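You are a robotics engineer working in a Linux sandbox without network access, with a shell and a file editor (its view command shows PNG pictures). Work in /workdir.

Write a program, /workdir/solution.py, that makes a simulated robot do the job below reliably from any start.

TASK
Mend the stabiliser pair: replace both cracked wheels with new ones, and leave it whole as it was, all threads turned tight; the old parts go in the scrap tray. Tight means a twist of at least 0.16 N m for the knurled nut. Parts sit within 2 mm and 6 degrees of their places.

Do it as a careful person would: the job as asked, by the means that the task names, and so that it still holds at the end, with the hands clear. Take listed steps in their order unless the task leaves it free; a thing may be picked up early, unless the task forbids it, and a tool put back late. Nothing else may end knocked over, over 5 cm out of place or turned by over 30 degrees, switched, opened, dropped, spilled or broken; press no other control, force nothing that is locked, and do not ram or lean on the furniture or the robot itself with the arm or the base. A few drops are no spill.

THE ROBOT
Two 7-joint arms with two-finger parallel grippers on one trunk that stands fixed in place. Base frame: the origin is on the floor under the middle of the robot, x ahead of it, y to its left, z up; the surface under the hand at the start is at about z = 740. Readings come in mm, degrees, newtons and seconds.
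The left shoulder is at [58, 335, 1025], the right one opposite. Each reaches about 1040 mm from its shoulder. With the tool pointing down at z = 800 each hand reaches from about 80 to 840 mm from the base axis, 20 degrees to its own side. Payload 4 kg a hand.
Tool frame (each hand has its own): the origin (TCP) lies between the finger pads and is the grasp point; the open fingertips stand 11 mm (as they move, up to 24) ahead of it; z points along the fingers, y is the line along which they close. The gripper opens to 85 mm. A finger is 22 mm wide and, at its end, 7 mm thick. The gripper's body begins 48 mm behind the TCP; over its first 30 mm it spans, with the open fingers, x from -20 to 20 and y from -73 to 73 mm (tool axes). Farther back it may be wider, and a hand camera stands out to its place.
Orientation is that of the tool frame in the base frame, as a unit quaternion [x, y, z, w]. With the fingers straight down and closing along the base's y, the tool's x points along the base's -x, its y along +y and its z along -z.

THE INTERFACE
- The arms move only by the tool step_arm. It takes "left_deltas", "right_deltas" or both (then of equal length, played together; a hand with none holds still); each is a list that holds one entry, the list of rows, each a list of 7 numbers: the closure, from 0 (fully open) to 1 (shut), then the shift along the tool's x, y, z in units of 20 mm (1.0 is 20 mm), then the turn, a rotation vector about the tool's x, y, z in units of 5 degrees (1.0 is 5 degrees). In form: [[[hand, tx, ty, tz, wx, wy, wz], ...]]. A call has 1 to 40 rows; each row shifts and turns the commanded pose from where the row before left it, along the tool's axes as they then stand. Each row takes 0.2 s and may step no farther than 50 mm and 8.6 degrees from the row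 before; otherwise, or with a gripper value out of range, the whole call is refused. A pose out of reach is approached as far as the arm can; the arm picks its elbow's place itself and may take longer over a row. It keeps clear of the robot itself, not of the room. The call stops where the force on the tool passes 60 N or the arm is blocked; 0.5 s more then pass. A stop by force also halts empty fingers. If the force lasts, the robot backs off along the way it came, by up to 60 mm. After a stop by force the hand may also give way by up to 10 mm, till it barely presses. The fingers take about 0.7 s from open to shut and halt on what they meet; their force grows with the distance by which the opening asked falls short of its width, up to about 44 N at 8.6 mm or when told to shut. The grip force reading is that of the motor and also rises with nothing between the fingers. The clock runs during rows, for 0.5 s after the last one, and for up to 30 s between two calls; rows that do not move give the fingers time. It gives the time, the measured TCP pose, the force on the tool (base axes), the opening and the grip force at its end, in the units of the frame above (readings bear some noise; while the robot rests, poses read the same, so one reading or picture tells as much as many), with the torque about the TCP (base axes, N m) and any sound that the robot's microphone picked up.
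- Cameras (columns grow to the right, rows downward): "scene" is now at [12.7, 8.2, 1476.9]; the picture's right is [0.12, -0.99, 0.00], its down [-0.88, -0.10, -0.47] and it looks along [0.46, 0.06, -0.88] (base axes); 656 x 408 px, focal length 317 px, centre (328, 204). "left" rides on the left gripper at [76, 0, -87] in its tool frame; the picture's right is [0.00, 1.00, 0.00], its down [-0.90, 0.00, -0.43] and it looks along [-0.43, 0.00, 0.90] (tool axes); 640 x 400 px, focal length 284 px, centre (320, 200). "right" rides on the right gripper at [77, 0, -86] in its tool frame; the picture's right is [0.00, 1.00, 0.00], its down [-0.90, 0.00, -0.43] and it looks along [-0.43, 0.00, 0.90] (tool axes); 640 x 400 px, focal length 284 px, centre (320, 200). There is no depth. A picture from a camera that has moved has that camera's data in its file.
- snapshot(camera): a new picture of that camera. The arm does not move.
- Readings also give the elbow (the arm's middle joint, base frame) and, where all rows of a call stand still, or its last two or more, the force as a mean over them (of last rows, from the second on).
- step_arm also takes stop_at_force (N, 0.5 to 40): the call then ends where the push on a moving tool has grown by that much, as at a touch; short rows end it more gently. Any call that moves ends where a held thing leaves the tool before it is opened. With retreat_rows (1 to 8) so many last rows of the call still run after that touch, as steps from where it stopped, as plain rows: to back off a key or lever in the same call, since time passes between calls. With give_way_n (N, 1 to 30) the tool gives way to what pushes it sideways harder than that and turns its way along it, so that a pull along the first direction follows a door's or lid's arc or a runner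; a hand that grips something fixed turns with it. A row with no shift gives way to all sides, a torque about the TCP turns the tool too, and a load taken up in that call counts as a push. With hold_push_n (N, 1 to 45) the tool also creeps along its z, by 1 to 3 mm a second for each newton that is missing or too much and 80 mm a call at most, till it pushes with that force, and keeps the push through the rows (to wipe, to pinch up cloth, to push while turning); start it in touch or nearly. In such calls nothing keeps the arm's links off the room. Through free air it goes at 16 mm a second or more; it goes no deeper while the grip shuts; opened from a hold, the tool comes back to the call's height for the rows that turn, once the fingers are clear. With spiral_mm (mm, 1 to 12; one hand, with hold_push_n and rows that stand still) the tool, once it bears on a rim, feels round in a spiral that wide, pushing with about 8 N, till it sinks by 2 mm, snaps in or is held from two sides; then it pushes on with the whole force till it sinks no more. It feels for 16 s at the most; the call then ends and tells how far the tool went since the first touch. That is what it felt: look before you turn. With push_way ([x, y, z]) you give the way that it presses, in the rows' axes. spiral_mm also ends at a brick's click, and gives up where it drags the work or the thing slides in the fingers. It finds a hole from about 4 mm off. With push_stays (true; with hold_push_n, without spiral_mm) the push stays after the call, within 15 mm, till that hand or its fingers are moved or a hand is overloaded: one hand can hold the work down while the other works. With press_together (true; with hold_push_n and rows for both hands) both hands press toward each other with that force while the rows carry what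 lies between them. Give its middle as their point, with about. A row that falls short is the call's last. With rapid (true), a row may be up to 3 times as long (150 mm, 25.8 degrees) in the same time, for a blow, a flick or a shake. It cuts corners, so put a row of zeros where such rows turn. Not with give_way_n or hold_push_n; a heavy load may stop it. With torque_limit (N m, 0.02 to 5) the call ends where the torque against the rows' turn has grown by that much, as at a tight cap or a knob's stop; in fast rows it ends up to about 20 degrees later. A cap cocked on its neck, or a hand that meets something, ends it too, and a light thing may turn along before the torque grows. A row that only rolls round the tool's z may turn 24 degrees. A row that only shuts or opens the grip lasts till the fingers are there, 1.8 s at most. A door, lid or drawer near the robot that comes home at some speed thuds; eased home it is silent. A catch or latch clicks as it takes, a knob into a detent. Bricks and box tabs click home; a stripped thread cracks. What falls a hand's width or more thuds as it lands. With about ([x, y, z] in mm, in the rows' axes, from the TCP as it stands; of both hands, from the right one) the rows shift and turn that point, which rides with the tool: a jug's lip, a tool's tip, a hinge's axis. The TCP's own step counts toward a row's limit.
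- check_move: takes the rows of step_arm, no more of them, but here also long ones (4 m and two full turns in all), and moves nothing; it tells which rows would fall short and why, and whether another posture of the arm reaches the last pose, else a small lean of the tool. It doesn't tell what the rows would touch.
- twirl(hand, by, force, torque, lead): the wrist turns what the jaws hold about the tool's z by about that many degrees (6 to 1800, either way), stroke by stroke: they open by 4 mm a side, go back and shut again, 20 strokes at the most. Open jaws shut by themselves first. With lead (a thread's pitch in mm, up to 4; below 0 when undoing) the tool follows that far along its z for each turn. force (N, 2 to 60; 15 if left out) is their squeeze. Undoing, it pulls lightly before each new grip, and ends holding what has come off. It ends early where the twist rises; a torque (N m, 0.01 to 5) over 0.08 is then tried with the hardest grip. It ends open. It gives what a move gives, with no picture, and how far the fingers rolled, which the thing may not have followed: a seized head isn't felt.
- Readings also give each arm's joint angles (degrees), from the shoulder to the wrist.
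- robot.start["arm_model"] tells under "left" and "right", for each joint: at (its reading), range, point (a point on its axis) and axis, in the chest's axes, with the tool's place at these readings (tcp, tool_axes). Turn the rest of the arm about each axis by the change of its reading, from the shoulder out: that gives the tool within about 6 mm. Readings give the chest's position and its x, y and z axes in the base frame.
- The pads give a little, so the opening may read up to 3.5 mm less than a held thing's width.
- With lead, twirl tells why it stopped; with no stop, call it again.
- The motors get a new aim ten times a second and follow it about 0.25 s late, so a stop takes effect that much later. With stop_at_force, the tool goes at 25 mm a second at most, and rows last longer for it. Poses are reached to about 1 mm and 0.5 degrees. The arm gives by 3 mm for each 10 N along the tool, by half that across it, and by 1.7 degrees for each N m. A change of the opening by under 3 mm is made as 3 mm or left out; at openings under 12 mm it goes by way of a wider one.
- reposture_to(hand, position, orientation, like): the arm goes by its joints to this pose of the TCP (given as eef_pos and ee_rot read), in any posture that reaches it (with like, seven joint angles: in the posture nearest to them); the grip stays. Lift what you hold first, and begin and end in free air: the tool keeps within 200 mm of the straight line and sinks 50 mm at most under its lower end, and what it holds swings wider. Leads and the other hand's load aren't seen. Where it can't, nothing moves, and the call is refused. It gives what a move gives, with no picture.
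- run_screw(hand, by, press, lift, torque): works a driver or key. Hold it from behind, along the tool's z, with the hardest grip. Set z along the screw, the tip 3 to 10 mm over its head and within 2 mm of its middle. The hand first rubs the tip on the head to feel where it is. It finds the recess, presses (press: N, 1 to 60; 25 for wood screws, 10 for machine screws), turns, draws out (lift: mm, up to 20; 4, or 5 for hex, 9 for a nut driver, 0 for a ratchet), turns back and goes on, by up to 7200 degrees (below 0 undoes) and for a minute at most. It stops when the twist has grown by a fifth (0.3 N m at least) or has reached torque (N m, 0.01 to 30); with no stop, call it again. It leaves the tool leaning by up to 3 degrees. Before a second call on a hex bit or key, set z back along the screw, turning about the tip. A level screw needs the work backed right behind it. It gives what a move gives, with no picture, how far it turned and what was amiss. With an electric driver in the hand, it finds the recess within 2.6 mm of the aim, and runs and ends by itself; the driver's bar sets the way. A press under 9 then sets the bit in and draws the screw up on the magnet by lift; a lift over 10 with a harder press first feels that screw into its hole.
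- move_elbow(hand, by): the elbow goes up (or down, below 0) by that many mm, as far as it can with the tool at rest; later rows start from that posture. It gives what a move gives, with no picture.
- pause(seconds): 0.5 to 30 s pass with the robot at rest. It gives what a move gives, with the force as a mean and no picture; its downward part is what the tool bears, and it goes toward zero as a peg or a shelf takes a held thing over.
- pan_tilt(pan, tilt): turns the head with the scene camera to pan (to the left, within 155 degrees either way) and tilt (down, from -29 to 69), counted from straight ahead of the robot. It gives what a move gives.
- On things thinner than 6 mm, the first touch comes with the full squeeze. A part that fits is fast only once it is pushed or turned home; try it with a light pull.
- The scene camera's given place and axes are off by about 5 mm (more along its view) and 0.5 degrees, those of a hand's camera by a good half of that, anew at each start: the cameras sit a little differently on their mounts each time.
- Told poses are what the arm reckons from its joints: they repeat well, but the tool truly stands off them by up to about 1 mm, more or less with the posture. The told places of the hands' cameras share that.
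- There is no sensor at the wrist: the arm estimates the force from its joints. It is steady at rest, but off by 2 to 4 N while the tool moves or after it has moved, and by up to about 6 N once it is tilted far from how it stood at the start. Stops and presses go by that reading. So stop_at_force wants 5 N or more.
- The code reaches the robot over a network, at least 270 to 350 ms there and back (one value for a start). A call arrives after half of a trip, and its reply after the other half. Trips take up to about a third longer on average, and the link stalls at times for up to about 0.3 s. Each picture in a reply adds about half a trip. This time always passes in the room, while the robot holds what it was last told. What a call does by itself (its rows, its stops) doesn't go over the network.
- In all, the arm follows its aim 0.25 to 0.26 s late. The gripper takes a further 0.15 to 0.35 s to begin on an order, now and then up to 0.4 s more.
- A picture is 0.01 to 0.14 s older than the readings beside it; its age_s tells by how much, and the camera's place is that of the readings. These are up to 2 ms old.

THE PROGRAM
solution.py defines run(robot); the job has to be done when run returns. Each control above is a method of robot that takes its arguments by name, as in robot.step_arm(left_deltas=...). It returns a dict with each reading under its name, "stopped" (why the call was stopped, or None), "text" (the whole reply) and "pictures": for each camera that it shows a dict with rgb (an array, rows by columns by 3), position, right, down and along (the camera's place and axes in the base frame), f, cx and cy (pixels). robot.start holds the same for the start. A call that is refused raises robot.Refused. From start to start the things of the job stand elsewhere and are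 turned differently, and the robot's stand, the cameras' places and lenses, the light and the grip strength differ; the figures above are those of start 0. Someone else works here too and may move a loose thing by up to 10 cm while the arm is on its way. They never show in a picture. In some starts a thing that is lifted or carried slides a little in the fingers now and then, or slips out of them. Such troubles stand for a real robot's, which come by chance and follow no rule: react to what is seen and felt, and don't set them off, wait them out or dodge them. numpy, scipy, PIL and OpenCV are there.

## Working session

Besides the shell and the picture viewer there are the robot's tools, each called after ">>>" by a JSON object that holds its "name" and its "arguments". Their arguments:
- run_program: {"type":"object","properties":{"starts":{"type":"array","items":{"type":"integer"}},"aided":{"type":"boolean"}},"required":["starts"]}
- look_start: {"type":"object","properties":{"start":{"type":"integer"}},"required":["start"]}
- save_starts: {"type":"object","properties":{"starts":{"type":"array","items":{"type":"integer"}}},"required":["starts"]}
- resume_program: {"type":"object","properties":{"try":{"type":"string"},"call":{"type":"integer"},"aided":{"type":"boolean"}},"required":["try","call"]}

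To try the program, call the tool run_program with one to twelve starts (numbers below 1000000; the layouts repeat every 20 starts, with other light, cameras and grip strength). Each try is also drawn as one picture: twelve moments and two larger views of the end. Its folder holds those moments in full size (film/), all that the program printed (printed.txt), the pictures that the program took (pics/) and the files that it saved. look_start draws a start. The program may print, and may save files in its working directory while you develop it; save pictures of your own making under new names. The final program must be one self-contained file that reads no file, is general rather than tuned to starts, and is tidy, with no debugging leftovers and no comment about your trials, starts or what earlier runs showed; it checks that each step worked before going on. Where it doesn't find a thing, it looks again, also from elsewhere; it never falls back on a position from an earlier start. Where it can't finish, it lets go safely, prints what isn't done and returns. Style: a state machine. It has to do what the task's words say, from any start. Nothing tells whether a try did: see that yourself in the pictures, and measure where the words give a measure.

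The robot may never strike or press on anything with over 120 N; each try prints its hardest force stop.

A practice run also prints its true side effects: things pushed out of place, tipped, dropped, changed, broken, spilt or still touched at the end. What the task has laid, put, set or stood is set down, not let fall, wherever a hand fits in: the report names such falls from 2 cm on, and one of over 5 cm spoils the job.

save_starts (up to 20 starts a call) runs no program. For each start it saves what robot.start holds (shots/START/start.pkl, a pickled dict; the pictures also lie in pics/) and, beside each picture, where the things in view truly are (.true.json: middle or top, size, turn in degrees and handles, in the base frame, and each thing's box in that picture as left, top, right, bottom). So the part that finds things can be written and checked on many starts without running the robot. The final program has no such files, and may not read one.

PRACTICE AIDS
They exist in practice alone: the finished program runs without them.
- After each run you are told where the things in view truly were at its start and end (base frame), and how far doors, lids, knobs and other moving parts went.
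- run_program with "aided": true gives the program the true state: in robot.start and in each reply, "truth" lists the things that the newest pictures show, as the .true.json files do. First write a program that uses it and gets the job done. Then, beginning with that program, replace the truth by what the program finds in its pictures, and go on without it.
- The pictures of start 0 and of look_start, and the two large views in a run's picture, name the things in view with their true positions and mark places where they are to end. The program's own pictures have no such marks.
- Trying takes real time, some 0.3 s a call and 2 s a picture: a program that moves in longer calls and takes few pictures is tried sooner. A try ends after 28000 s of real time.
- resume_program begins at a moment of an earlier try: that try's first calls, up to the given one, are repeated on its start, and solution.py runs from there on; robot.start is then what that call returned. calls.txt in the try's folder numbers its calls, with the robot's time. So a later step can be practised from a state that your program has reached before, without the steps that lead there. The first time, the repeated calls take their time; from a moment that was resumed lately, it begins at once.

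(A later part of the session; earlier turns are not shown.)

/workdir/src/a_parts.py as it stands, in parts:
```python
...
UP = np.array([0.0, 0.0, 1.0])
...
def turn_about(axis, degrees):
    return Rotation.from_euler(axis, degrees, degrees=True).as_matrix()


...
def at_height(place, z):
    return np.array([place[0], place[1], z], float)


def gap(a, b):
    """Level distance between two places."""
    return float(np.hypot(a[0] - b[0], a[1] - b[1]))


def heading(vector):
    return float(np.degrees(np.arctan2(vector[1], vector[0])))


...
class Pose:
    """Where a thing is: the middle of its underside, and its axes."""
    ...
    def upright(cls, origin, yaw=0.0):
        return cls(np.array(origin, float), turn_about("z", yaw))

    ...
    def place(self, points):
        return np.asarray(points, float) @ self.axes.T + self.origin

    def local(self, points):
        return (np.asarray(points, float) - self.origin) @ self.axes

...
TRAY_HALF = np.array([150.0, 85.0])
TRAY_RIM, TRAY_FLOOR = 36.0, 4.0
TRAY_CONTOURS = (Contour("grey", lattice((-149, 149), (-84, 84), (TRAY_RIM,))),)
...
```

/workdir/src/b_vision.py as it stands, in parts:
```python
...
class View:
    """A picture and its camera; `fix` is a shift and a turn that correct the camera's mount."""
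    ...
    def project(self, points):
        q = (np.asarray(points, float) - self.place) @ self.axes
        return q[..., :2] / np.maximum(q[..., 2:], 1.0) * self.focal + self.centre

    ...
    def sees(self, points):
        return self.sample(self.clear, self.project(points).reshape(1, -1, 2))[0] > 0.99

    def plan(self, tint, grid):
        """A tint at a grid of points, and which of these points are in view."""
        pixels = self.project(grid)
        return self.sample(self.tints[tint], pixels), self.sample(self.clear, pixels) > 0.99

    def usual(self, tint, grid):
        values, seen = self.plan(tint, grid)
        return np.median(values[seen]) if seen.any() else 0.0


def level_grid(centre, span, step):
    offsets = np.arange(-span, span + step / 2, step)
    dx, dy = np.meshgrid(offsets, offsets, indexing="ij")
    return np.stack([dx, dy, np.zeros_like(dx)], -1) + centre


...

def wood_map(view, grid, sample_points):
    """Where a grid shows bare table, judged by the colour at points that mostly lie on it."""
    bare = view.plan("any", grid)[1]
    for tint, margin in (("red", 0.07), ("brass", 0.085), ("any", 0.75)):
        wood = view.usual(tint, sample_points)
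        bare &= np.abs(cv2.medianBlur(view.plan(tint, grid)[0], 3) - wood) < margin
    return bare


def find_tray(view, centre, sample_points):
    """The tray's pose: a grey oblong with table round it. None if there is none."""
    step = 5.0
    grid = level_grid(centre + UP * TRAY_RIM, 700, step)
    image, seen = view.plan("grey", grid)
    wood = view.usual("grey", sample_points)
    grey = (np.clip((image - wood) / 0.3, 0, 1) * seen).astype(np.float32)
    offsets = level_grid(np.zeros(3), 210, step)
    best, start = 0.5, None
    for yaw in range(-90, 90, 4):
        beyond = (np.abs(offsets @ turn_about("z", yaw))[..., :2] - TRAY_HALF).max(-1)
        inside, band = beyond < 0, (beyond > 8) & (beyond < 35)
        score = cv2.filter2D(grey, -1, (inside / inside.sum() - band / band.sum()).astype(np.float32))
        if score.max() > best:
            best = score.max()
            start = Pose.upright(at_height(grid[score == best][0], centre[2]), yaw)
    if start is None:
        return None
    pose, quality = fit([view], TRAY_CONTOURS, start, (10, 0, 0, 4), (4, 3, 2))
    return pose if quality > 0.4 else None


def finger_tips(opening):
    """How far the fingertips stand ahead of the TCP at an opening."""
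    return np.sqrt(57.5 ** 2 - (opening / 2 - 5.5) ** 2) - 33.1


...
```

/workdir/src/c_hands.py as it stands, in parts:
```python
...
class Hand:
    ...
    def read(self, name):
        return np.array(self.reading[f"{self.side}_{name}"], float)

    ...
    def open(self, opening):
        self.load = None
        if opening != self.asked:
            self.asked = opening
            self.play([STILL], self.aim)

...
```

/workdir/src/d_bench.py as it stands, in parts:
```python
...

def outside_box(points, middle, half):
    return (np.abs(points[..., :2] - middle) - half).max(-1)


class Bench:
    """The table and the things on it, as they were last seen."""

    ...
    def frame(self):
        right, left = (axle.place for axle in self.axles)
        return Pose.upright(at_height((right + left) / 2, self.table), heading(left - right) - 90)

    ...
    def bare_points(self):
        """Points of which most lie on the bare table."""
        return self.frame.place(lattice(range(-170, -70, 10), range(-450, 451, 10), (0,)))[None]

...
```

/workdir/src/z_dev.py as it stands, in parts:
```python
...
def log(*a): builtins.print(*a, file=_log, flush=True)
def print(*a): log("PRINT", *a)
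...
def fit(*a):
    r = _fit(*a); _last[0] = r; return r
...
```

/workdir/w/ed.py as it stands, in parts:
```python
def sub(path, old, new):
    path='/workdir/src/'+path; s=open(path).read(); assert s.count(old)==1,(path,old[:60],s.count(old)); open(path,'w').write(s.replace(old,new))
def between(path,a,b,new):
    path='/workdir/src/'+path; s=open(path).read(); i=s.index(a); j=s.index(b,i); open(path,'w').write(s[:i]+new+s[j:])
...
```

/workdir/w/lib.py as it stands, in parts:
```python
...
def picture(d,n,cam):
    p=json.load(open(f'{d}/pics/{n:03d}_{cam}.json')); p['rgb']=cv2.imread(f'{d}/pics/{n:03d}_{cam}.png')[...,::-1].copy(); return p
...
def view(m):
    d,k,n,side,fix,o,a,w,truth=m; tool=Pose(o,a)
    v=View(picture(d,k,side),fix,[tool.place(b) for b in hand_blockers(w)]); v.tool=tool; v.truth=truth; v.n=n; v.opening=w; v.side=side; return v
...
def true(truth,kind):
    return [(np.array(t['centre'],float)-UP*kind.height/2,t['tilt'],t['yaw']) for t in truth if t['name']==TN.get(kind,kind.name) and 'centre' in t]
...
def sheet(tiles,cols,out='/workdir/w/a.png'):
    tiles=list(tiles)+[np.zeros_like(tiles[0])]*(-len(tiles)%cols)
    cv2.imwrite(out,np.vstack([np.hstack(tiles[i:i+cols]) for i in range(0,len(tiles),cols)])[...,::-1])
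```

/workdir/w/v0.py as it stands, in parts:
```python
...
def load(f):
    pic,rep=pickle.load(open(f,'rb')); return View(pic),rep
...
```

View /workdir/runs/019_start43/film.png

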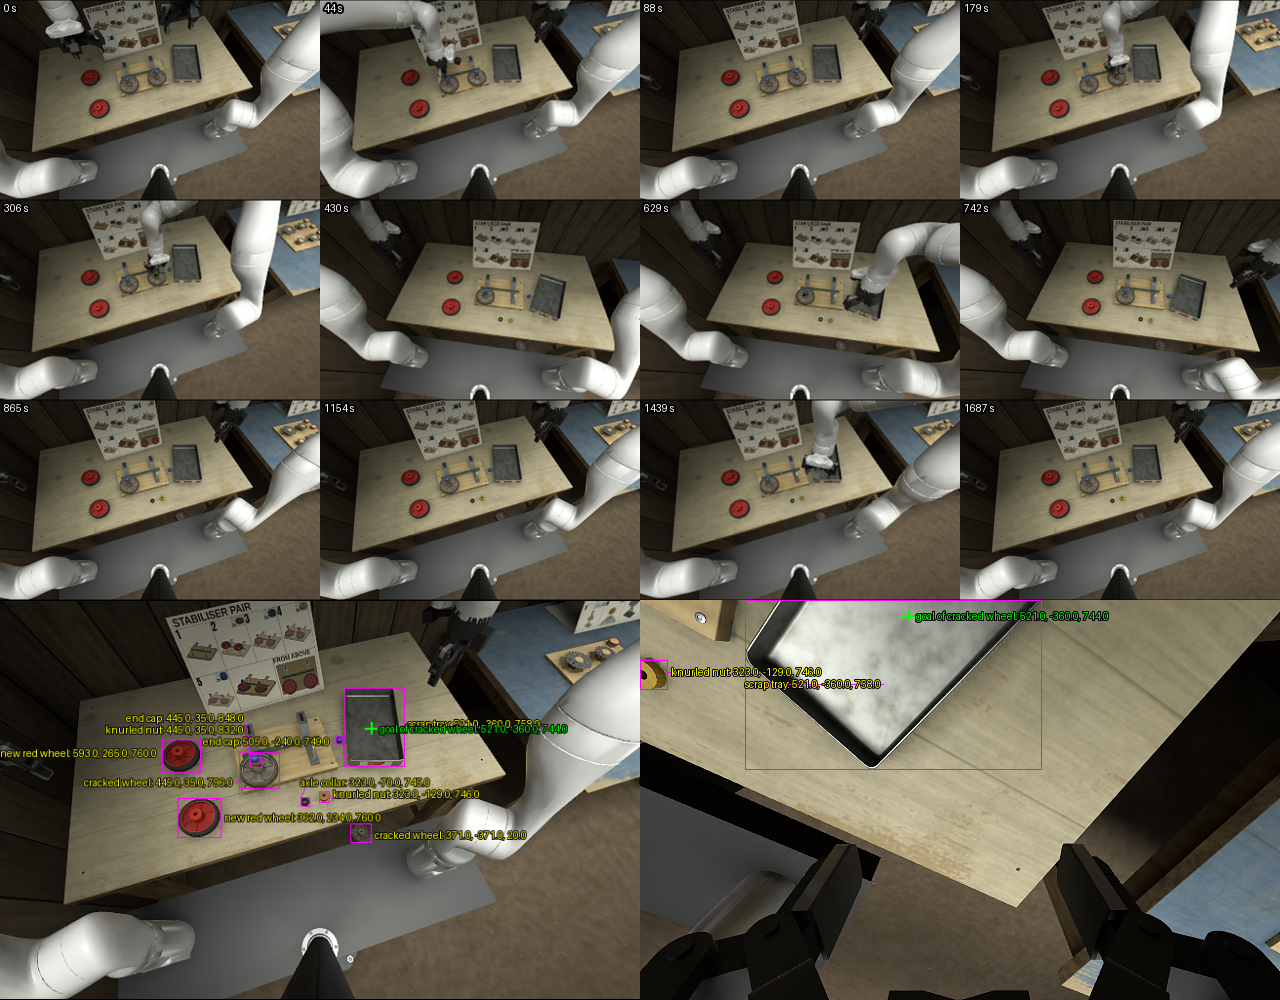

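```bash
cd /workdir && cat w/lib.py; for s in 43 50 51; do ls runs/019_start$s/pics | grep "scene.png" | head -12 | tr '\n' ' '; echo; done; ls runs/019_start43/pics | head -8; cat runs/019_start43/pics/$(ls runs/019_start43/pics | grep scene.json | head -1)
```

```text
import pickle,json,glob,time,sys,os
exec(''.join(open('/workdir/src/'+f).read() for f in ('a_parts.py','b_vision.py','c_hands.py','d_bench.py','e_job.py')))
np.set_printoptions(suppress=True,precision=2,linewidth=200)
def picture(d,n,cam):
    p=json.load(open(f'{d}/pics/{n:03d}_{cam}.json')); p['rgb']=cv2.imread(f'{d}/pics/{n:03d}_{cam}.png')[...,::-1].copy(); return p
def metas(d):
    d=glob.glob('/workdir/runs/'+d+'*')[0]; out={}; files=sorted(int(os.path.basename(f).split('_')[0]) for f in glob.glob(d+'/pics/*.png') if 'scene' not in f and '/000_' not in f)
    with open(d+'/views.pkl','rb') as f:
        while True:
            try: m=pickle.load(f)
            except EOFError: return out
            out[m[0]]=(d,files[len(out)])+m
def view(m):
    d,k,n,side,fix,o,a,w,truth=m; tool=Pose(o,a)
    v=View(picture(d,k,side),fix,[tool.place(b) for b in hand_blockers(w)]); v.tool=tool; v.truth=truth; v.n=n; v.opening=w; v.side=side; return v
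TN={NEW_WHEEL:'new red wheel'}
def true(truth,kind):
    return [(np.array(t['centre'],float)-UP*kind.height/2,t['tilt'],t['yaw']) for t in truth if t['name']==TN.get(kind,kind.name) and 'centre' in t]
def tile(v,contours,pose,half=None,size=250,label='',tint=None):
    px=v.project(pose.place(contours[0].points)); c=px.mean(0).astype(int); half=half or int(np.abs(px-c).max()*1.45)+4; s=size/(2*half)
    rgb=v.rgb.astype(np.float32)
    if tint: t=v.tints[tint]; t0=t[np.clip(c[1],0,399),np.clip(c[0],0,639)]; rgb=np.repeat(((t-t0)*100+170)[...,None],3,2).astype(np.float32)
    rgb[...,0]+=30*(1-v.clear)
    im=cv2.resize(cv2.getRectSubPix(rgb,(2*half,2*half),tuple(map(float,c))),(size,size),interpolation=cv2.INTER_CUBIC).clip(0,255).astype(np.uint8)
    for pts in [c.points for c in contours]:
        for u in v.project(pose.place(outline(v,pose,pts)[0]))[::2]: cv2.circle(im,tuple(np.round((u-c+half)*s-.5).astype(int)),1 if size>400 else 0,(0,255,255),-1)
    cv2.putText(im,label,(2,12),0,0.4,(255,255,0)); return im
def sheet(tiles,cols,out='/workdir/w/a.png'):
    tiles=list(tiles)+[np.zeros_like(tiles[0])]*(-len(tiles)%cols)
    cv2.imwrite(out,np.vstack([np.hstack(tiles[i:i+cols]) for i in range(0,len(tiles),cols)])[...,::-1])
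000_scene.png 008_scene.png 063_scene.png 065_scene.png 067_scene.png 196_scene.png 198_scene.png 317_scene.png 319_scene.png 340_scene.png 360_scene.png 373_scene.png 
000_scene.png 008_scene.png 063_scene.png 065_scene.png 067_scene.png 192_scene.png 219_scene.png 240_scene.png 242_scene.png 270_scene.png 293_scene.png 295_scene.png 
000_scene.png 008_scene.png 063_scene.png 065_scene.png 194_scene.png 214_scene.png 325_scene.png 
000_left.json
000_left.png
000_right.json
000_right.png
000_scene.json
000_scene.png
008_scene.json
008_scene.png
{"position": [2.1, -18.0, 1479.5], "right": [-0.2958, -0.9553, 0.0], "down": [-0.8727, 0.2702, -0.4067], "along": [0.3885, -0.1203, -0.9136], "f": 276.9, "cx": 328.0, "cy": 204.0, "age_s": 0.096}
```

```bash
cd /workdir && python - <<'EOF'
exec(open('w/lib.py').read())
T=[]
for s,n,ax in ((43,196,(445,-50)),(43,198,(445,-50)),(50,192,(445,0)),(51,325,(395,-50))):
    d=f'runs/019_start{s}'; v=View(picture(d,n,'scene'))
    b=Bench(np.array([ax[0],ax[1]-85,850.]),np.array([ax[0],ax[1]+85,850.]))
    t=find_tray(v,b.frame.origin,b.bare_points)
    im=v.rgb.copy()
    if t:
        print(s,n,t.origin,heading(t.axes[:,0]),fit([v],TRAY_CONTOURS,t,(10,0,0,4),(2,))[1])
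        cv2.polylines(im,[v.project(t.place(TRAY_CONTOURS[0].points[[0,1,3,2]])).astype(np.int32)],True,(255,0,255))
    else: print(s,n,None)
    T.append(im)
sheet(T,2)
EOF
```

```text
43 196 [ 412.84 -751.09  740.  ] -0.12363062773016238 0.4060748815536499
43 198 [ 415.5  -752.29  740.  ] -0.03519258583545272 0.4427328407764435
50 192 [ 567.99 -330.92  740.  ] 0.6817986220905452 0.7727208137512207
51 325 [ 377.58 -338.38  740.  ] 9.909466625041341 0.631873607635498
```

View /workdir/w/a.png

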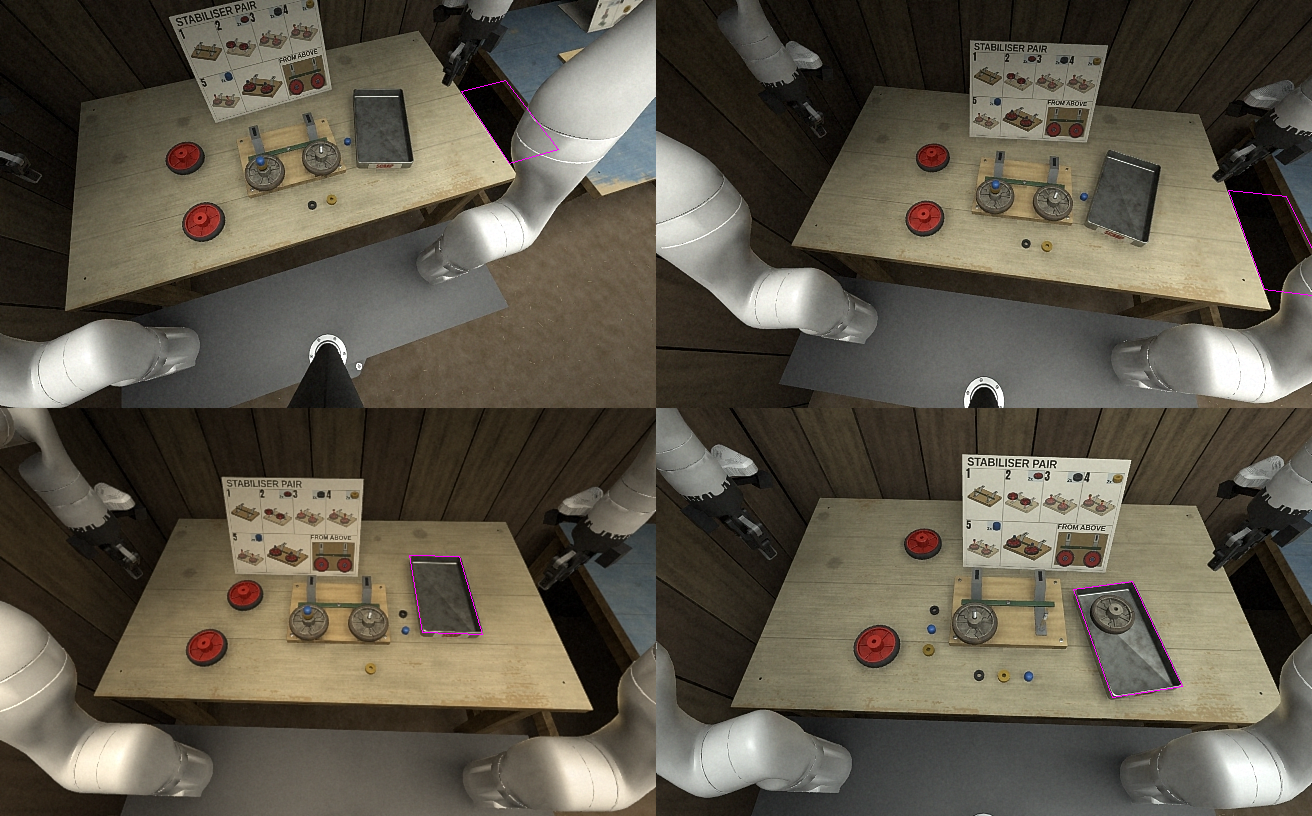

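```bash
cd /workdir && python - <<'EOF'
import pickle,json
s=pickle.load(open('shots/11/start.pkl','rb'))
m=s['arm_model']['right']
js=m['joints'] if 'joints' in m else m
for j in js: print(j if isinstance(j,str) else {k:j[k] for k in ('at','range','point')})
import glob
for k in range(20):
    t=json.load(open(glob.glob(f'shots/{k}/pics/*scene.true.json')[0])); t=t['things'] if isinstance(t,dict) else t
    g=lambda n:[x for x in t if x['name']==n]
    tr=[x for x in g('scrap tray') if 'centre' in x]; c=g('end cap')
    print(k,[(x['centre'],x['yaw']) for x in tr],[x['centre'][:2] for x in c])
EOF
n=$(grep -n "PRINT" runs/019_start41/log.txt | head -1 | cut -d: -f1); sed -n $((n-16)),$((n+36))p runs/019_start41/log.txt | grep -v "snapshot\|w-120"| cut -c1-170
```

```text
at
range
point
axis
slides
tcp
tool_axes
0 [([432.0, -317.0, 758.0], -93.0)] [[395.0, 135.0], [395.0, -35.0]]
1 [([409.0, -482.0, 758.0], -118.0)] [[395.0, -15.0], [395.0, -185.0]]
2 [([515.0, -302.0, 758.0], -78.0)] [[495.0, 85.0], [495.0, -85.0]]
3 [([521.0, -360.0, 758.0], -107.0)] [[445.0, 35.0], [445.0, -135.0]]
4 [([481.0, -461.0, 758.0], -62.0)] [[395.0, -15.0], [395.0, -185.0]]
5 [] [[395.0, 135.0], [395.0, -35.0]]
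6 [([479.0, -274.0, 758.0], -80.0)] [[395.0, 135.0], [395.0, -35.0]]
7 [([418.0, -379.0, 758.0], -90.0)] [[445.0, 85.0], [445.0, -85.0]]
8 [([429.0, -381.0, 758.0], -84.0)] [[445.0, 85.0], [445.0, -85.0]]
9 [([582.0, -329.0, 758.0], -75.0)] [[595.0, 85.0], [595.0, -85.0]]
10 [([577.0, -328.0, 758.0], -90.0)] [[445.0, 85.0], [445.0, -85.0]]
11 [([383.0, -343.0, 758.0], -80.0)] [[395.0, 35.0], [395.0, -135.0]]
12 [([432.0, -358.0, 758.0], -104.0)] [[445.0, 35.0], [445.0, -135.0]]
13 [([479.0, -347.0, 758.0], -91.0)] [[445.0, 35.0], [445.0, -135.0]]
14 [([447.0, -250.0, 758.0], -104.0)] [[395.0, 185.0], [395.0, 15.0]]
15 [([452.0, -357.0, 758.0], -103.0)] [[395.0, 35.0], [395.0, -135.0]]
16 [([473.0, -351.0, 758.0], -94.0)] [[445.0, 85.0], [445.0, -85.0]]
17 [([483.0, -331.0, 758.0], -72.0)] [[445.0, 135.0], [445.0, -35.0]]
18 [([459.0, -374.0, 758.0], -63.0)] [[395.0, 35.0], [395.0, -135.0]]
19 [([469.0, -217.0, 758.0], -89.0)] [[445.0, 135.0], [445.0, -35.0]]
    rest new wheel spot [617.5, 158.2, 769.6] q 0.99 at [621.9, 157.0, 759.2] tilt 0
    FOUND new wheel  at [621.9, 157.0, 759.2] tilt 0
== CHOOSE fit the new wheel of the right axle t 732.8
== GRIP fit the new wheel of the right axle t 732.8
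 294 t742 l n32 c0.00 d[26.2, -11.4, 78.6] w260  p [609.4, 152.9, 891.6] F [0.2, 0.4, 1.0] T -0.01 o 84.8 q [-1, 49, -39, 70, 30, 70, 123]  
 295 t743 l n3 c0.00 d[0.0, 0.0, 0.0] w0  p [609.4, 154.3, 891.8] F [-1.0, -0.8, -0.3] T 0.02 o 84.8 q [11, 37, -25, 94, 49, 46, 98]  
 296 t744 l n2 c0.00 d[18.1, 0.0, 40.7] w0  p [610.0, 153.1, 847.1] F [-0.8, -1.4, -0.1] T 0.19 o 84.8 q [13, 41, -22, 96, 54, 40, 92]  
 297 t746 l n1 c0.39 d[0.0, 0.0, 0.0] w0  p [609.6, 153.2, 846.8] F [-0.8, -1.3, 0.0] T 0.2 o 52.8 q [13, 41, -22, 96, 54, 40, 92]  
    SEEN grip new wheel True q 1.0 shift [1.0, -0.2] at [622.8, 156.8, 759.2] tilt 0
 299 t748 l n1 c0.39 d[5.3, -0.5, 14.0] w0  p [610.2, 152.9, 831.8] F [-1.0, -1.3, 0.2] T 0.19 o 52.8 q [14, 42, -21, 97, 55, 39, 90]  
 300 t751 l n15 c0.39 d[18.3, 0.0, 41.1] w0 {'stop_at_force': 7.0} p [611.0, 153.1, 787.6] F [-1.4, -1.4, 1.5] T 0.14 o 52.8 q [16, 46, -16, 98, 60, 34, 84]  
 301 t752 l n1 c0.39 d[0.7, -0.2, 0.3] w0  p [610.7, 151.9, 786.8] F [-0.9, -0.9, 1.2] T 0.19 o 52.8 q [16, 47, -16, 98, 60, 34, 84]  
 302 t754 l n1 c1.00 d[0.0, 0.0, 0.0] w0  p [610.2, 152.1, 787.7] F [-1.4, -1.3, 5.0] T 0.11 o 36.0 q [16, 46, -16, 98, 60, 34, 84]  
== LIFT fit the new wheel of the right axle t 754.5
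 303 t756 l n2 c1.00 d[-6.1, 0.0, -13.7] w0  p [609.7, 152.5, 802.1] F [-1.2, -0.7, -1.0] T -0.13 o 36.0 q [15, 45, -18, 98, 58, 35, 86]  
PRINT Lift: the new wheel of the right axle is held askew and is put down first.
== RECOVER fit the new wheel of the right axle t 755.8
== PARK fit the new wheel of the right axle t 755.8
 304 t758 l n3 c1.00 d[-45.8, 0.0, -102.8] w0  p [609.5, 152.8, 915.1] F [-0.5, -1.0, -1.3] T 0.08 o 36.0 q [10, 36, -27, 92, 47, 48, 100]  
 305 t759 l n3 c1.00 d[0.0, 0.0, 0.0] w-0  p [609.7, 152.4, 914.5] F [-0.1, -1.2, 0.5] T 0.07 o 36.0 q [0, 47, -37, 68, 28, 73, 125]  
 306 t761 l n4 c1.00 d[118.7, 41.4, 0.0] w0  p [484.0, 152.3, 915.0] F [0.5, 0.5, -0.9] T 0.01 o 36.0 q [-3, 34, -40, 94, 24, 61, 116]  
 307 t762 l n3 c1.00 d[0.0, 0.0, 0.0] w0  p [484.0, 152.8, 914.3] F [-1.2, -0.9, -0.7] T 0.06 o 36.0 q [18, 23, -24, 113, 47, 42, 88]  
 308 t764 l n3 c1.00 d[0.0, 0.0, 0.0] w-0  p [484.8, 151.6, 914.8] F [0.0, 0.4, 0.1] T 0.09 o 36.0 q [-2, 33, -38, 95, 23, 60, 118]  
 309 t767 l n11 c1.00 d[386.9, -106.6, -1.5] w-53  p [268.7, -204.8, 915.9] F [0.7, -2.3, -0.2] T 0.02 o 36.0 q [57, 44, -22, 69, 16, 70, 28]  
 311 t768 l n1 c1.00 d[0.0, 0.0, 1.5] w0  p [268.7, -203.4, 913.8] F [0.7, -2.1, -0.3] T 0.14 o 36.0 q [57, 44, -22, 70, 16, 70, 28]  
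 312 t770 l n3 c1.00 d[0.0, 0.0, 0.0] w0  p [269.0, -203.9, 915.1] F [-1.1, -2.2, 0.5] T 0.02 o 36.0 q [73, 60, -8, 38, 19, 104, 30]  
 313 t772 l n3 c1.00 d[34.4, 0.0, 77.2] w0  p [269.2, -204.0, 830.0] F [-1.2, -1.6, 0.4] T -0.04 o 36.0 q [73, 64, -8, 45, 19, 93, 27]  
 314 t776 l n17 c1.00 d[20.3, 0.0, 45.7] w0 {'stop_at_force': 7.0} p [269.2, -204.6, 787.7] F [-1.2, -2.3, 2.1] T -0.03 o 35.6 q [73, 67, -8, 46, 19, 88, 26] the force on
 315 t777 l n1 c0.39 d[0.0, 0.0, 0.0] w0  p [269.2, -204.6, 787.6] F [-1.2, -2.2, 1.3] T -0.06 o 52.0 q [73, 67, -8, 46, 19, 88, 26]  
 316 t779 l n4 c0.39 d[-24.4, 0.0, -54.8] w0  p [269.0, -204.0, 847.9] F [-0.8, -2.2, 0.3] T -0.13 o 52.0 q [73, 63, -8, 44, 19, 95, 28]  
    SEEN park new wheel True q 1.0 shift [-0.0, 0.8] at [273.7, -191.2, 759.2] tilt 0
== CHOOSE fit the new wheel of the right axle t 778.8
== GRIP fit the new wheel of the right axle t 778.8
 318 t781 l n2 c0.39 d[-17.7, 0.0, -39.7] w0  p [268.7, -203.9, 891.3] F [-1.2, -2.8, -0.4] T -0.05 o 52.0 q [73, 61, -8, 40, 19, 100, 29]  
 319 t783 l n3 c0.39 d[0.0, 0.0, 0.0] w-0  p [269.0, -203.4, 890.8] F [0.5, -1.1, 1.7] T -0.02 o 52.0 q [60, 44, -18, 71, 13, 66, 30]  
 320 t784 l n4 c0.39 d[-12.8, 2.5, 0.0] w32  p [273.3, -191.5, 891.9] F [0.4, -1.6, 1.5] T 0.03 o 52.0 q [54, 44, -26, 74, 20, 66, 58]  
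 321 t786 l n2 c0.39 d[0.0, 0.0, 45.0] w0  p [273.2, -191.2, 846.5] F [0.0, -1.2, 1.8] T 0.11 o 52.0 q [55, 48, -25, 77, 21, 60, 57]  
    SEEN grip new wheel True q 1.0 shift [-0.1, -0.4] at [273.5, -191.6, 759.2] tilt 0
 323 t787 l n1 c0.39 d[0.4, -0.2, 15.0] w0  p [273.6, -192.4, 830.9] F [0.1, -0.4, 2.0] T 0.17 o 52.0 q [55, 49, -24, 77, 22, 58, 57]  
 324 t791 l n15 c0.39 d[0.0, 0.0, 45.0] w0 {'stop_at_force': 7.0} p [273.7, -191.9, 785.9] F [1.3, -0.6, 2.2] T 0.17 o 52.0 q [55, 52, -23, 79, 23, 53, 55]  
 325 t793 l n1 c1.00 d[0.0, 0.0, 0.0] w0  p [273.7, -191.8, 786.4] F [1.4, -0.7, 1.9] T 0.15 o 35.6 q [55, 52, -23, 79, 23, 53, 55]  
== LIFT fit the new wheel of the right axle t 792.6
 326 t794 l n2 c1.00 d[0.0, 0.0, -15.0] w0  p [273.6, -191.6, 800.9] F [0.5, -1.2, -0.9] T -0.16 o 35.6 q [55, 51, -24, 79, 23, 54, 56]  
== SLIDE_ON fit the new wheel of the right axle t 793.9
 327 t795 l n3 c1.00 d[0.0, 0.0, -113.0] w0  p [273.0, -190.8, 914.7] F [0.1, 0.4, -0.5] T 0.03 o 35.6 q [54, 43, -27, 72, 19, 69, 59]  
 328 t797 l n4 c1.00 d[-89.9, -80.9, 0.0] w-13  p [393.7, -185.4, 913.7] F [0.0, -1.0, -0.2] T 0.05 o 35.6 q [47, 50, -23, 57, 18, 76, 60]  
 329 t798 l n1 c1.00 d[0.0, 0.0, 6.8] w0  p [393.9, -185.5, 907.9] F [-0.3, -0.9, -0.1] T 0.1 o 35.6 q [47, 50, -23, 58, 18, 75, 60]  
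 330 t805 l n31 c1.00 d[0.0, 0.0, 91.5] w0 {'stop_at_force': 7.0} p [395.0, -185.5, 822.6] F [-0.1, 0.1, 1.7] T 0.09 o 35.6 q [47, 55, -22, 64, 20, 64, 58] the force on t
    SLID new wheel True 0.2
```

```bash
cd /workdir && python - <<'EOF'
import pickle,json,re,glob,numpy as np
s=pickle.load(open('shots/11/start.pkl','rb'))
m=s['arm_model']['right']
print(m['range']); print(np.round(m['point'])); print(m['tcp'],m['at'])
# smallest shoulder-wrist spans reached so far with a vertical tool
R=[]
for f in glob.glob('runs/01[5-9]*/log.txt'):
    for l in open(f):
        k=re.match(r' \d+ t\d+ ([lr]) .* p (\[.*?\]) F .* q (\[.*?\])(.*)',l)
        if k:
            p=eval(k[2]); q=eval(k[3])
            if len(q)==7: R.append((q[3],k[1],p,q,f[5:16],k[4][:40]))
for r in sorted(R,key=lambda r:-r[0])[:400:25]: print(r)
print()
for r in sorted(R,key=lambda r:abs(r[3][5]))[:100:10]: print(r)
EOF
```

```text
[[-175.0, 175.0], [-126.0, 126.0], [-175.0, 175.0], [2.0, 145.0], [-175.0, 175.0], [-117.0, 117.0], [-175.0, 175.0]]
[[  60. -330. -128.]
 [  56. -334.    0.]
 [ 105. -386.  198.]
 [ 154. -428.  398.]
 [ 315. -295.  407.]
 [ 398. -230.  410.]
 [ 398. -229.  243.]]
[398.8, -229.3, 101.0] [-41.42, 19.6, -80.54, 84.73, 19.37, 91.72, 142.04]
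(144, 'r', [259.3, -98.8, 822.6], [145, 69, 57, 144, 32, 8, -140], '016_start24', '  ')
(140, 'l', [265.8, 350.7, 893.9], [10, 0, 16, 140, 0, 40, -119], '016_start21', '  ')
(138, 'l', [277.0, 356.6, 893.1], [-17, 3, -11, 138, 1, 39, 118], '016_start26', '  ')
(138, 'r', [304.1, -78.3, 893.3], [115, 40, 29, 138, 72, 44, -167], '016_start23', '  ["right hand out of reach, approached ')
(135, 'l', [264.8, 201.7, 892.0], [32, 5, 0, 135, 0, 39, -119], '016_start26', '  ')
(134, 'r', [352.1, -382.1, 792.9], [-6, 27, 6, 134, -9, 20, 80], '019_start47', '  ')
(133, 'l', [305.3, 381.5, 849.1], [-8, 18, -10, 133, 21, 39, 37], '018_start14', '  ')
(132, 'r', [365.9, -313.1, 791.0], [3, 28, 1, 132, -1, 20, 71], '015_start20', '  ')
(131, 'l', [271.3, 99.0, 764.2], [41, 34, -8, 131, 16, 16, 54], '019_start45', ' the force on the tool changed by ')
(131, 'r', [274.0, -101.5, 764.3], [44, 33, -4, 131, 8, 16, 63], '019_start41', '  ')
(131, 'r', [272.2, -99.8, 765.9], [46, 33, -1, 131, 2, 16, 68], '019_start51', ' the force on the tool changed by ')
(130, 'r', [485.7, -135.6, 892.7], [72, 33, 70, 130, -91, 37, 13], '016_start26', '  ')
(130, 'r', [272.6, -102.3, 811.5], [38, 26, -11, 130, 10, 25, 63], '019_start41', '  ')
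(129, 'l', [260.4, 78.3, 764.3], [26, 39, -34, 129, 53, 26, 14], '016_start27', '  ')
(129, 'l', [323.1, 139.2, 765.9], [24, 35, -16, 129, 28, 19, 76], '018_start19', '  ')
(129, 'r', [333.8, -149.3, 764.8], [30, 34, -4, 129, 6, 18, 64], '018_start26', '  ')

(140, 'r', [258.5, -98.7, 762.6], [143, 80, 50, 140, 29, 3, -146], '016_start24', ' the force on the tool changed by ')
(139, 'r', [311.7, -27.3, 804.3], [-35, 83, -61, 139, -10, -14, 111], '016_start23', '  ')
(108, 'l', [570.2, 261.0, 771.6], [-1, 42, -10, 108, 16, 16, 83], '016_start26', '  ')
(131, 'r', [273.7, -99.8, 765.0], [45, 33, -3, 131, 7, 16, 66], '015_start35', '  ')
(132, 'l', [272.3, 101.1, 764.6], [40, 34, -9, 132, 21, 16, 49], '018_start26', ' the force on the tool changed by ')
(131, 'l', [272.9, 99.9, 764.3], [43, 34, -5, 131, 11, 16, 59], '018_start14', ' the force on the tool changed by ')
(129, 'r', [323.7, -140.5, 765.5], [32, 34, -5, 129, 9, 17, 47], '016_start23', ' the force on the tool changed by ')
(129, 'r', [332.6, -151.1, 764.4], [25, 35, -10, 129, 19, 18, 48], '019_start45', '  ')
(133, 'l', [357.3, 337.8, 786.6], [-8, 29, -8, 133, 14, 18, 54], '019_start48', '  ')
(128, 'r', [335.2, -151.4, 764.3], [26, 35, -10, 128, 18, 18, 49], '019_start40', '  ')
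```

```bash
cd /workdir && cat > w/tray.py <<'EOF'
exec(open('/workdir/w/lib.py').read())
from multiprocessing import Pool
import re
LAY={}
for k in range(20):
    t=json.load(open(glob.glob(f'/workdir/shots/{k}/pics/*scene.true.json')[0])); t=t['things'] if isinstance(t,dict) else t
    tr=[x for x in t if x['name']=='scrap tray' and 'centre' in x]; c=sorted([x['centre'] for x in t if x['name']=='end cap'],key=lambda c:c[1])
    LAY[k]=(tr[0]['centre'] if tr else [511,-324,758],c)
def scores(view,centre,sample_points):
    step=5.0
    grid = level_grid(centre + UP * TRAY_RIM, 700, step)
    image, seen = view.plan("grey", grid)
    wood = view.usual("grey", sample_points)
    grey = (np.clip((image - wood) / 0.3, 0, 1) * seen).astype(np.float32)
    bare = wood_map(view, grid, sample_points).astype(np.float32)
    offsets = level_grid(np.zeros(3), 210, step); A=[];B=[];Wd=[]
    for yaw in range(-90, 90, 4):
        beyond = (np.abs(offsets @ turn_about("z", yaw))[..., :2] - TRAY_HALF).max(-1)
        inside, band = beyond < 0, (beyond > 8) & (beyond < 35)
        A.append(cv2.filter2D(grey, -1, (inside / inside.sum()).astype(np.float32)))
        B.append(cv2.filter2D(grey, -1, (band / band.sum()).astype(np.float32)))
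        Wd.append(cv2.filter2D(bare, -1, (band / band.sum()).astype(np.float32)))
    return grid,np.array(A),np.array(B),np.array(Wd)
def one(f):
    d=os.path.dirname(os.path.dirname(f)); n=int(os.path.basename(f).split('_')[0]); s=int(d.split('start')[1])%20
    tray,c=LAY[s]; b=Bench(np.array(c[0],float),np.array(c[1],float)); v=View(picture(d,n,'scene'))
    grid,A,B,Wd=scores(v,b.frame.origin,b.bare_points)
    near=np.hypot(grid[...,0]-tray[0],grid[...,1]-tray[1])<130; far=np.hypot(grid[...,0]-tray[0],grid[...,1]-tray[1])>200
    old=(A-B).max(0); new=((A-B)*np.minimum(Wd/0.6,1)).max(0)
    k=np.unravel_index(np.argmax((A-B)*near),A.shape); j=np.unravel_index(np.argmax((A-B)*far),A.shape)
    t=find_tray(v,b.frame.origin,b.bare_points)
    q=fit([v],TRAY_CONTOURS,t,(10,0,0,4),(2,))[1] if t else 0
    return f[14:],old[near].max(),old[far].max(),new[near].max(),new[far].max(),Wd[k],Wd[j],q,gap(t.origin,tray) if t else -1
if __name__=='__main__':
    fs=[f for f in sorted(sum((glob.glob(f'/workdir/runs/{a}*/pics/*_scene.png') for a in sys.argv[1:]),[])) if '/000_' not in f]
    R=Pool(os.cpu_count()).map(one,fs); X=np.array([r[1:] for r in R]); print(len(R))
    for i,nm in enumerate('oldtrue oldfalse newtrue newfalse woodtrue woodfalse q err'.split()): print(nm,np.percentile(X[:,i],[0,2,10,50,90,98,100]))
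    for r in sorted(R,key=lambda r:r[3])[:6]: print(r[0],np.array(r[1:]))
    print('bad',[(r[0],round(r[-1])) for r in R if not 0<=r[-1]<25][:30])
EOF
nproc; OMP_NUM_THREADS=1 timeout 550 python w/tray.py 015 018 019
```

```text
2
211
oldtrue [0.59 0.59 0.63 0.83 0.89 0.91 0.92]
oldfalse [0.52 0.52 0.59 0.68 0.74 0.74 0.75]
newtrue [0.59 0.59 0.63 0.83 0.89 0.91 0.92]
newfalse [0.32 0.39 0.55 0.67 0.74 0.74 0.75]
woodtrue [0.96 0.97 0.98 0.99 1.   1.   1.  ]
woodfalse [-0.   -0.    0.31  0.72  0.75  0.77  0.79]
q [0.   0.41 0.54 0.72 0.88 0.94 0.97]
err [ -1.     0.9    3.26   9.41  22.3  405.67 408.59]
019_start43/pics/373_scene.png [  0.59   0.66   0.59   0.66   0.97   0.7    0.48 408.59]
019_start43/pics/198_scene.png [  0.59   0.67   0.59   0.67   0.97   0.73   0.44 406.23]
019_start43/pics/360_scene.png [  0.59   0.66   0.59   0.66   0.97   0.7    0.48 404.19]
019_start43/pics/196_scene.png [  0.59   0.67   0.59   0.67   0.97   0.72   0.41 405.77]
019_start43/pics/452_scene.png [  0.59   0.67   0.59   0.67   0.97   0.7    0.45 404.49]
019_start43/pics/340_scene.png [  0.6    0.66   0.6    0.66   0.97   0.7    0.5  406.69]
bad [('015_start20/pics/006_scene.png', 27), ('015_start20/pics/059_scene.png', 27), ('015_start20/pics/061_scene.png', 27), ('015_start20/pics/185_scene.png', 27), ('015_start20/pics/205_scene.png', 27), ('015_start20/pics/321_scene.png', 27), ('015_start20/pics/342_scene.png', 25), ('015_start20/pics/851_scene.png', 27), ('019_start42/pics/066_scene.png', -1), ('019_start43/pics/008_scene.png', 405), ('019_start43/pics/063_scene.png', -1), ('019_start43/pics/065_scene.png', 404), ('019_start43/pics/067_scene.png', 402), ('019_start43/pics/196_scene.png', 406), ('019_start43/pics/198_scene.png', 406), ('019_start43/pics/317_scene.png', 402), ('019_start43/pics/319_scene.png',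 408), ('019_start43/pics/340_scene.png', 407), ('019_start43/pics/360_scene.png', 404), ('019_start43/pics/373_scene.png', 409), ('019_start43/pics/452_scene.png', 404), ('019_start48/pics/065_scene.png', -1)]
```

```bash
cd /workdir && python - <<'EOF'
__name__='x'
exec(open('w/tray.py').read())
T=[]
for s,n in ((43,198),(50,192),(42,66),(48,65)):
    d=f'runs/019_start{s}'; tray,c=LAY[s%20]; b=Bench(np.array(c[0],float),np.array(c[1],float)); v=View(picture(d,n,'scene'))
    grid=level_grid(b.frame.origin+UP*TRAY_RIM,700,5.0)
    px=v.project(grid).astype(np.float32); rgb=cv2.remap(v.rgb,px[...,0],px[...,1],cv2.INTER_LINEAR)
    image,seen=v.plan('grey',grid); grey=np.clip((image-v.usual('grey',b.bare_points))/.3,0,1)*seen
    w=wood_map(v,grid,b.bare_points)
    T+=[rgb[::-1,::-1],np.repeat((grey*255).astype(np.uint8)[::-1,::-1,None],3,2),np.repeat((w*255).astype(np.uint8)[::-1,::-1,None],3,2)]
sheet(T,3)
EOF
```

```text
(no output)
```

View /workdir/w/a.png

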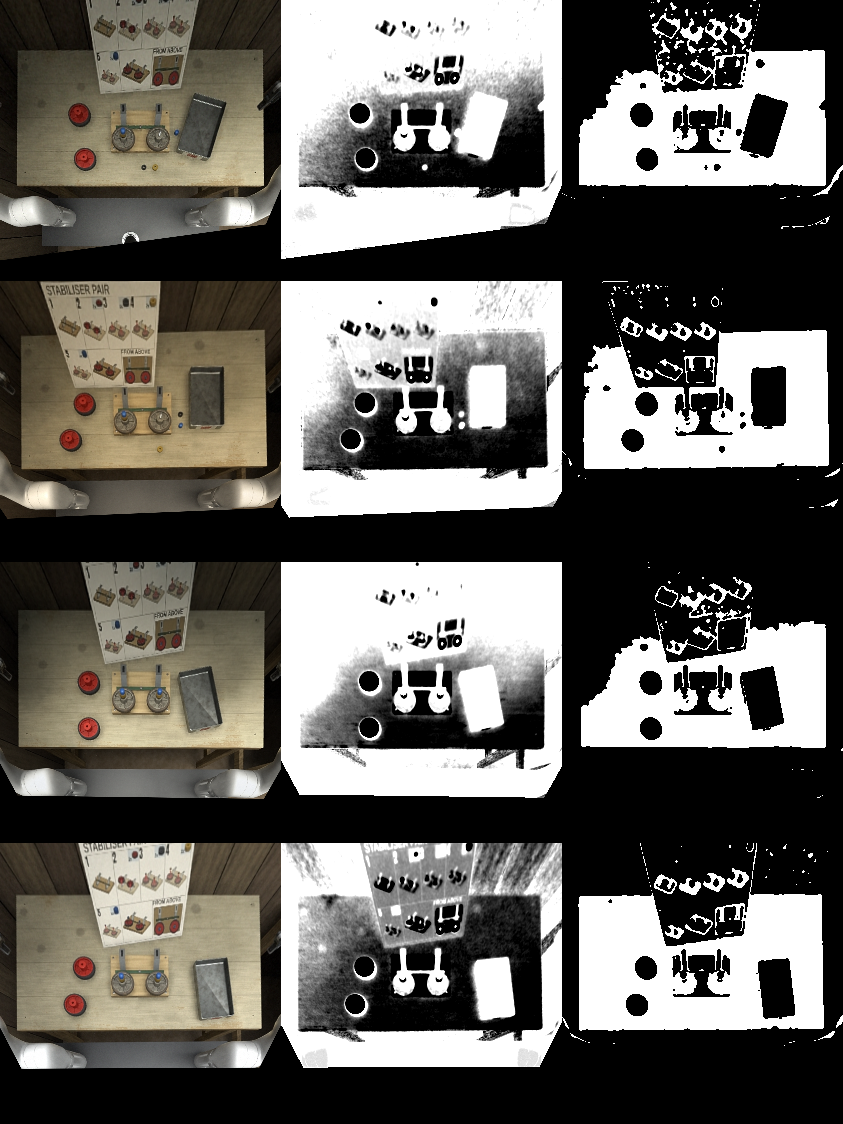

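```bash
cd /workdir && python - <<'EOF'
exec(open('w/ed.py').read())
between(B,'def find_tray','def finger_tips','''def find_tray(view, centre, wood):
    """The tray's pose: a grey oblong with table all round it. None if there is none."""
    step = 5.0
    grid = level_grid(centre + UP * TRAY_RIM, 750, step)
    image, seen = view.plan("grey", grid)
    grey = np.clip((image - wood["grey"]) / 0.3, 0, 1) * seen
    table = np.maximum(wood_map(view, grid, wood), seen - grey)
    offsets = level_grid(np.zeros(3), 210, step)

    def mean(values, mask):
        return cv2.filter2D(values.astype(np.float32), -1, (mask / mask.sum()).astype(np.float32),
                            borderType=cv2.BORDER_CONSTANT)

    best, start = 1.7, None
    for yaw in range(-90, 90, 4):
        beyond = outside_box(offsets @ turn_about("z", yaw), 0, TRAY_HALF)
        score = mean(grey, beyond < 0) + mean(table, (beyond > 5) & (beyond < 30))
        if score.max() > best:
            best = score.max()
            start = Pose.upright(at_height(grid[score == best][0], centre[2]), yaw)
    if start is None:
        return None
    pose, quality = fit([view], TRAY_CONTOURS, start, (10, 0, 0, 4), (4, 3, 2))
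    return pose if quality > 0.3 else None


''')
between(B,'def wood_map','def find_tray','''def wood_colour(views, points):
    """The tints that some views show at points of which most lie on the bare table."""
    seen = [view for view in views if view.sees(points).mean() > 0.1] or views
    return {tint: np.median([view.usual(tint, points[None]) for view in seen])
            for tint in ("red", "brass", "grey", "any")}


def wood_map(view, grid, wood):
    """Where a grid shows bare table."""
    bare = view.plan("any", grid)[1]
    for tint, margin in (("red", 0.07), ("brass", 0.085), ("any", 0.75)):
        bare &= np.abs(cv2.medianBlur(view.plan(tint, grid)[0], 3) - wood[tint]) < margin
    return bare


''')
sub(D,'''def outside_box(points, middle, half):
    return (np.abs(points[..., :2] - middle) - half).max(-1)


''','')
sub(A,'''def heading(vector):''','''def outside_box(points, middle, half):
    """How far points lie beside a level oblong; below 0 inside it."""
    return (np.abs(points[..., :2] - middle) - half).max(-1)


def heading(vector):''')
sub(D,'''range(-450, 451, 10), (0,)))[None]''','''range(-450, 451, 10), (0,)))''')
EOF
cat w/ed.py; cat > w/tray.py <<'EOF'
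exec(open('/workdir/w/lib.py').read())
from multiprocessing import Pool
LAY={}
for k in range(20):
    t=json.load(open(glob.glob(f'/workdir/shots/{k}/pics/*scene.true.json')[0])); t=t['things'] if isinstance(t,dict) else t
    tr=[x for x in t if x['name']=='scrap tray' and 'centre' in x]; c=sorted([x['centre'] for x in t if x['name']=='end cap'],key=lambda c:c[1])
    LAY[k]=(tr[0]['centre'] if tr else [511,-324,758],c)
def scores(view,centre,wood):
    step=5.0
    grid = level_grid(centre + UP * TRAY_RIM, 750, step)
    image, seen = view.plan("grey", grid)
    grey = np.clip((image - wood["grey"]) / 0.3, 0, 1) * seen
    table = np.maximum(wood_map(view, grid, wood), seen - grey)
    offsets = level_grid(np.zeros(3), 210, step); S=[]
    def mean(values, mask): return cv2.filter2D(values.astype(np.float32), -1, (mask / mask.sum()).astype(np.float32),borderType=cv2.BORDER_CONSTANT)
    for yaw in range(-90, 90, 4):
        beyond = outside_box(offsets @ turn_about("z", yaw), 0, TRAY_HALF)
        S.append(mean(grey, beyond < 0) + mean(table, (beyond > 5) & (beyond < 30)))
    return grid,np.max(S,0)
def one(f):
    d=os.path.dirname(os.path.dirname(f)); n=int(os.path.basename(f).split('_')[0]); s=int(d.split('start')[1])%20
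    tray,c=LAY[s]; b=Bench(np.array(c[0],float),np.array(c[1],float)); v=View(picture(d,n,'scene')); wood=wood_colour([v],b.bare_points)
    grid,S=scores(v,b.frame.origin,wood); dist=np.hypot(grid[...,0]-tray[0],grid[...,1]-tray[1])
    t=find_tray(v,b.frame.origin,wood)
    q=fit([v],TRAY_CONTOURS,t,(10,0,0,4),(2,))[1] if t else 0
    return f[14:],S[dist<130].max(),S[dist>180].max(),q,gap(t.origin,tray) if t else -1
if __name__=='__main__':
    fs=[f for f in sorted(sum((glob.glob(f'/workdir/runs/{a}*/pics/*_scene.png') for a in sys.argv[1:]),[])) if '/000_' not in f]
    R=Pool(os.cpu_count()).map(one,fs); X=np.array([r[1:] for r in R]); print(len(R))
    for i,nm in enumerate('true false q err'.split()): print(nm,np.percentile(X[:,i],[0,2,10,50,90,98,100]))
    for r in sorted(R,key=lambda r:r[1])[:4]+sorted(R,key=lambda r:-r[2])[:3]+sorted(R,key=lambda r:r[3])[:4]: print(r[0],np.array(r[1:]))
    print('bad',[(r[0][:20],round(r[-1])) for r in R if not 0<=r[-1]<30][:30])
EOF
OMP_NUM_THREADS=1 timeout 570 python w/tray.py 013 015 016 018 019
```

```text
def sub(path, old, new):
    path='/workdir/src/'+path; s=open(path).read(); assert s.count(old)==1,(path,old[:60],s.count(old)); open(path,'w').write(s.replace(old,new))
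def between(path,a,b,new):
    path='/workdir/src/'+path; s=open(path).read(); i=s.index(a); j=s.index(b,i); open(path,'w').write(s[:i]+new+s[j:])
A,B,C,D,E,Z='a_parts.py','b_vision.py','c_hands.py','d_bench.py','e_job.py','z_dev.py'
296
true [1.94 1.95 1.98 2.   2.   2.   2.  ]
false [1.41 1.44 1.48 1.58 1.77 1.83 1.85]
q [0.4  0.46 0.56 0.75 0.87 0.94 0.97]
err [ 0.88  1.3   3.36  9.04 17.37 26.64 26.95]
019_start44/pics/326_scene.png [1.94 1.65 0.93 7.18]
019_start44/pics/204_scene.png [1.94 1.65 0.91 7.16]
019_start44/pics/183_scene.png [1.94 1.65 0.9  6.79]
019_start44/pics/722_scene.png [1.94 1.64 0.93 7.2 ]
015_start37/pics/869_scene.png [ 1.99  1.85  0.66 14.07]
015_start37/pics/058_scene.png [ 2.    1.84  0.72 14.15]
019_start42/pics/312_scene.png [1.99 1.83 0.77 2.53]
019_start48/pics/065_scene.png [ 1.99  1.63  0.4  16.26]
019_start48/pics/184_scene.png [ 1.99  1.62  0.41 16.38]
019_start48/pics/203_scene.png [ 1.99  1.63  0.41 16.25]
019_start48/pics/312_scene.png [ 1.99  1.62  0.42 16.47]
bad []
```

```bash
cd /workdir && python - <<'EOF'
__name__='x'
exec(open('w/tray.py').read())
for d,n in (('015_start37',869),('019_start42',312),('019_start43',198),('019_start47',8),('019_start40',8)):
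    s=int(d.split('start')[1]); d='runs/'+d; tray,c=LAY[s%20]; b=Bench(np.array(c[0],float),np.array(c[1],float))
    try: v=View(picture(d,n,'scene'))
    except Exception as e: print(e); continue
    grid,S=scores(v,b.frame.origin,wood_colour([v],b.bare_points)); dist=np.hypot(grid[...,0]-tray[0],grid[...,1]-tray[1])
    S=S*(dist>180); k=np.unravel_index(S.argmax(),S.shape); L=b.frame.local(grid)
    print(d,S.max(),L[k],(S*(L[...,0]<280)).max())
EOF
```

```text
runs/015_start37 1.8496104 [255. 505.  36.] 1.8496104
runs/019_start42 1.8340557 [ 285. -425.   36.] 1.8132958
runs/019_start43 1.7969565 [ 335. -415.   36.] 1.7421246
runs/019_start47 1.5727361 [255. 500.  36.] 1.5727361
runs/019_start40 1.6278745 [205. 490.  36.] 1.6278745
```

```bash
cd /workdir && python - <<'EOF'
exec(open('w/ed.py').read())
sub(B,'''    table = np.maximum(wood_map(view, grid, wood), seen - grey)
''','''    bare = wood_map(view, grid, wood)
    like_tray, like_table = grey - bare / 2, np.maximum(bare, seen - grey)
''')
sub(B,'''score = mean(grey, beyond < 0) + mean(table, (beyond > 5) & (beyond < 30))''','''score = mean(like_tray, beyond < 0) + mean(like_table, (beyond > 5) & (beyond < 30))''')
s=open('w/tray.py').read()
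s=s.replace("table = np.maximum(wood_map(view, grid, wood), seen - grey)","bare=wood_map(view, grid, wood); table = np.maximum(bare, seen - grey); grey=grey-bare/2")
open('w/tray.py','w').write(s)
EOF
OMP_NUM_THREADS=1 timeout 570 python w/tray.py 013 015 016 018 019
```

```text
296
true [1.75 1.77 1.81 1.95 1.98 1.98 1.99]
false [1.37 1.38 1.4  1.45 1.5  1.55 1.56]
q [0.4  0.46 0.55 0.75 0.87 0.94 0.97]
err [ 0.88  1.3   3.36  9.11 17.37 26.64 26.95]
019_start44/pics/326_scene.png [1.75 1.42 0.93 7.19]
019_start44/pics/722_scene.png [1.76 1.42 0.93 7.21]
019_start48/pics/331_scene.png [ 1.77  1.43  0.54 18.2 ]
015_start9/pics/344_scene.png [1.77 1.49 0.65 5.77]
019_start50/pics/345_scene.png [1.93 1.56 0.75 9.72]
019_start50/pics/320_scene.png [ 1.93  1.56  0.75 10.24]
019_start50/pics/065_scene.png [1.98 1.56 0.77 9.83]
019_start48/pics/065_scene.png [ 1.95  1.43  0.4  16.26]
019_start48/pics/184_scene.png [ 1.95  1.42  0.41 16.38]
019_start48/pics/203_scene.png [ 1.86  1.43  0.41 16.25]
019_start48/pics/312_scene.png [ 1.85  1.44  0.42 16.47]
bad []
```

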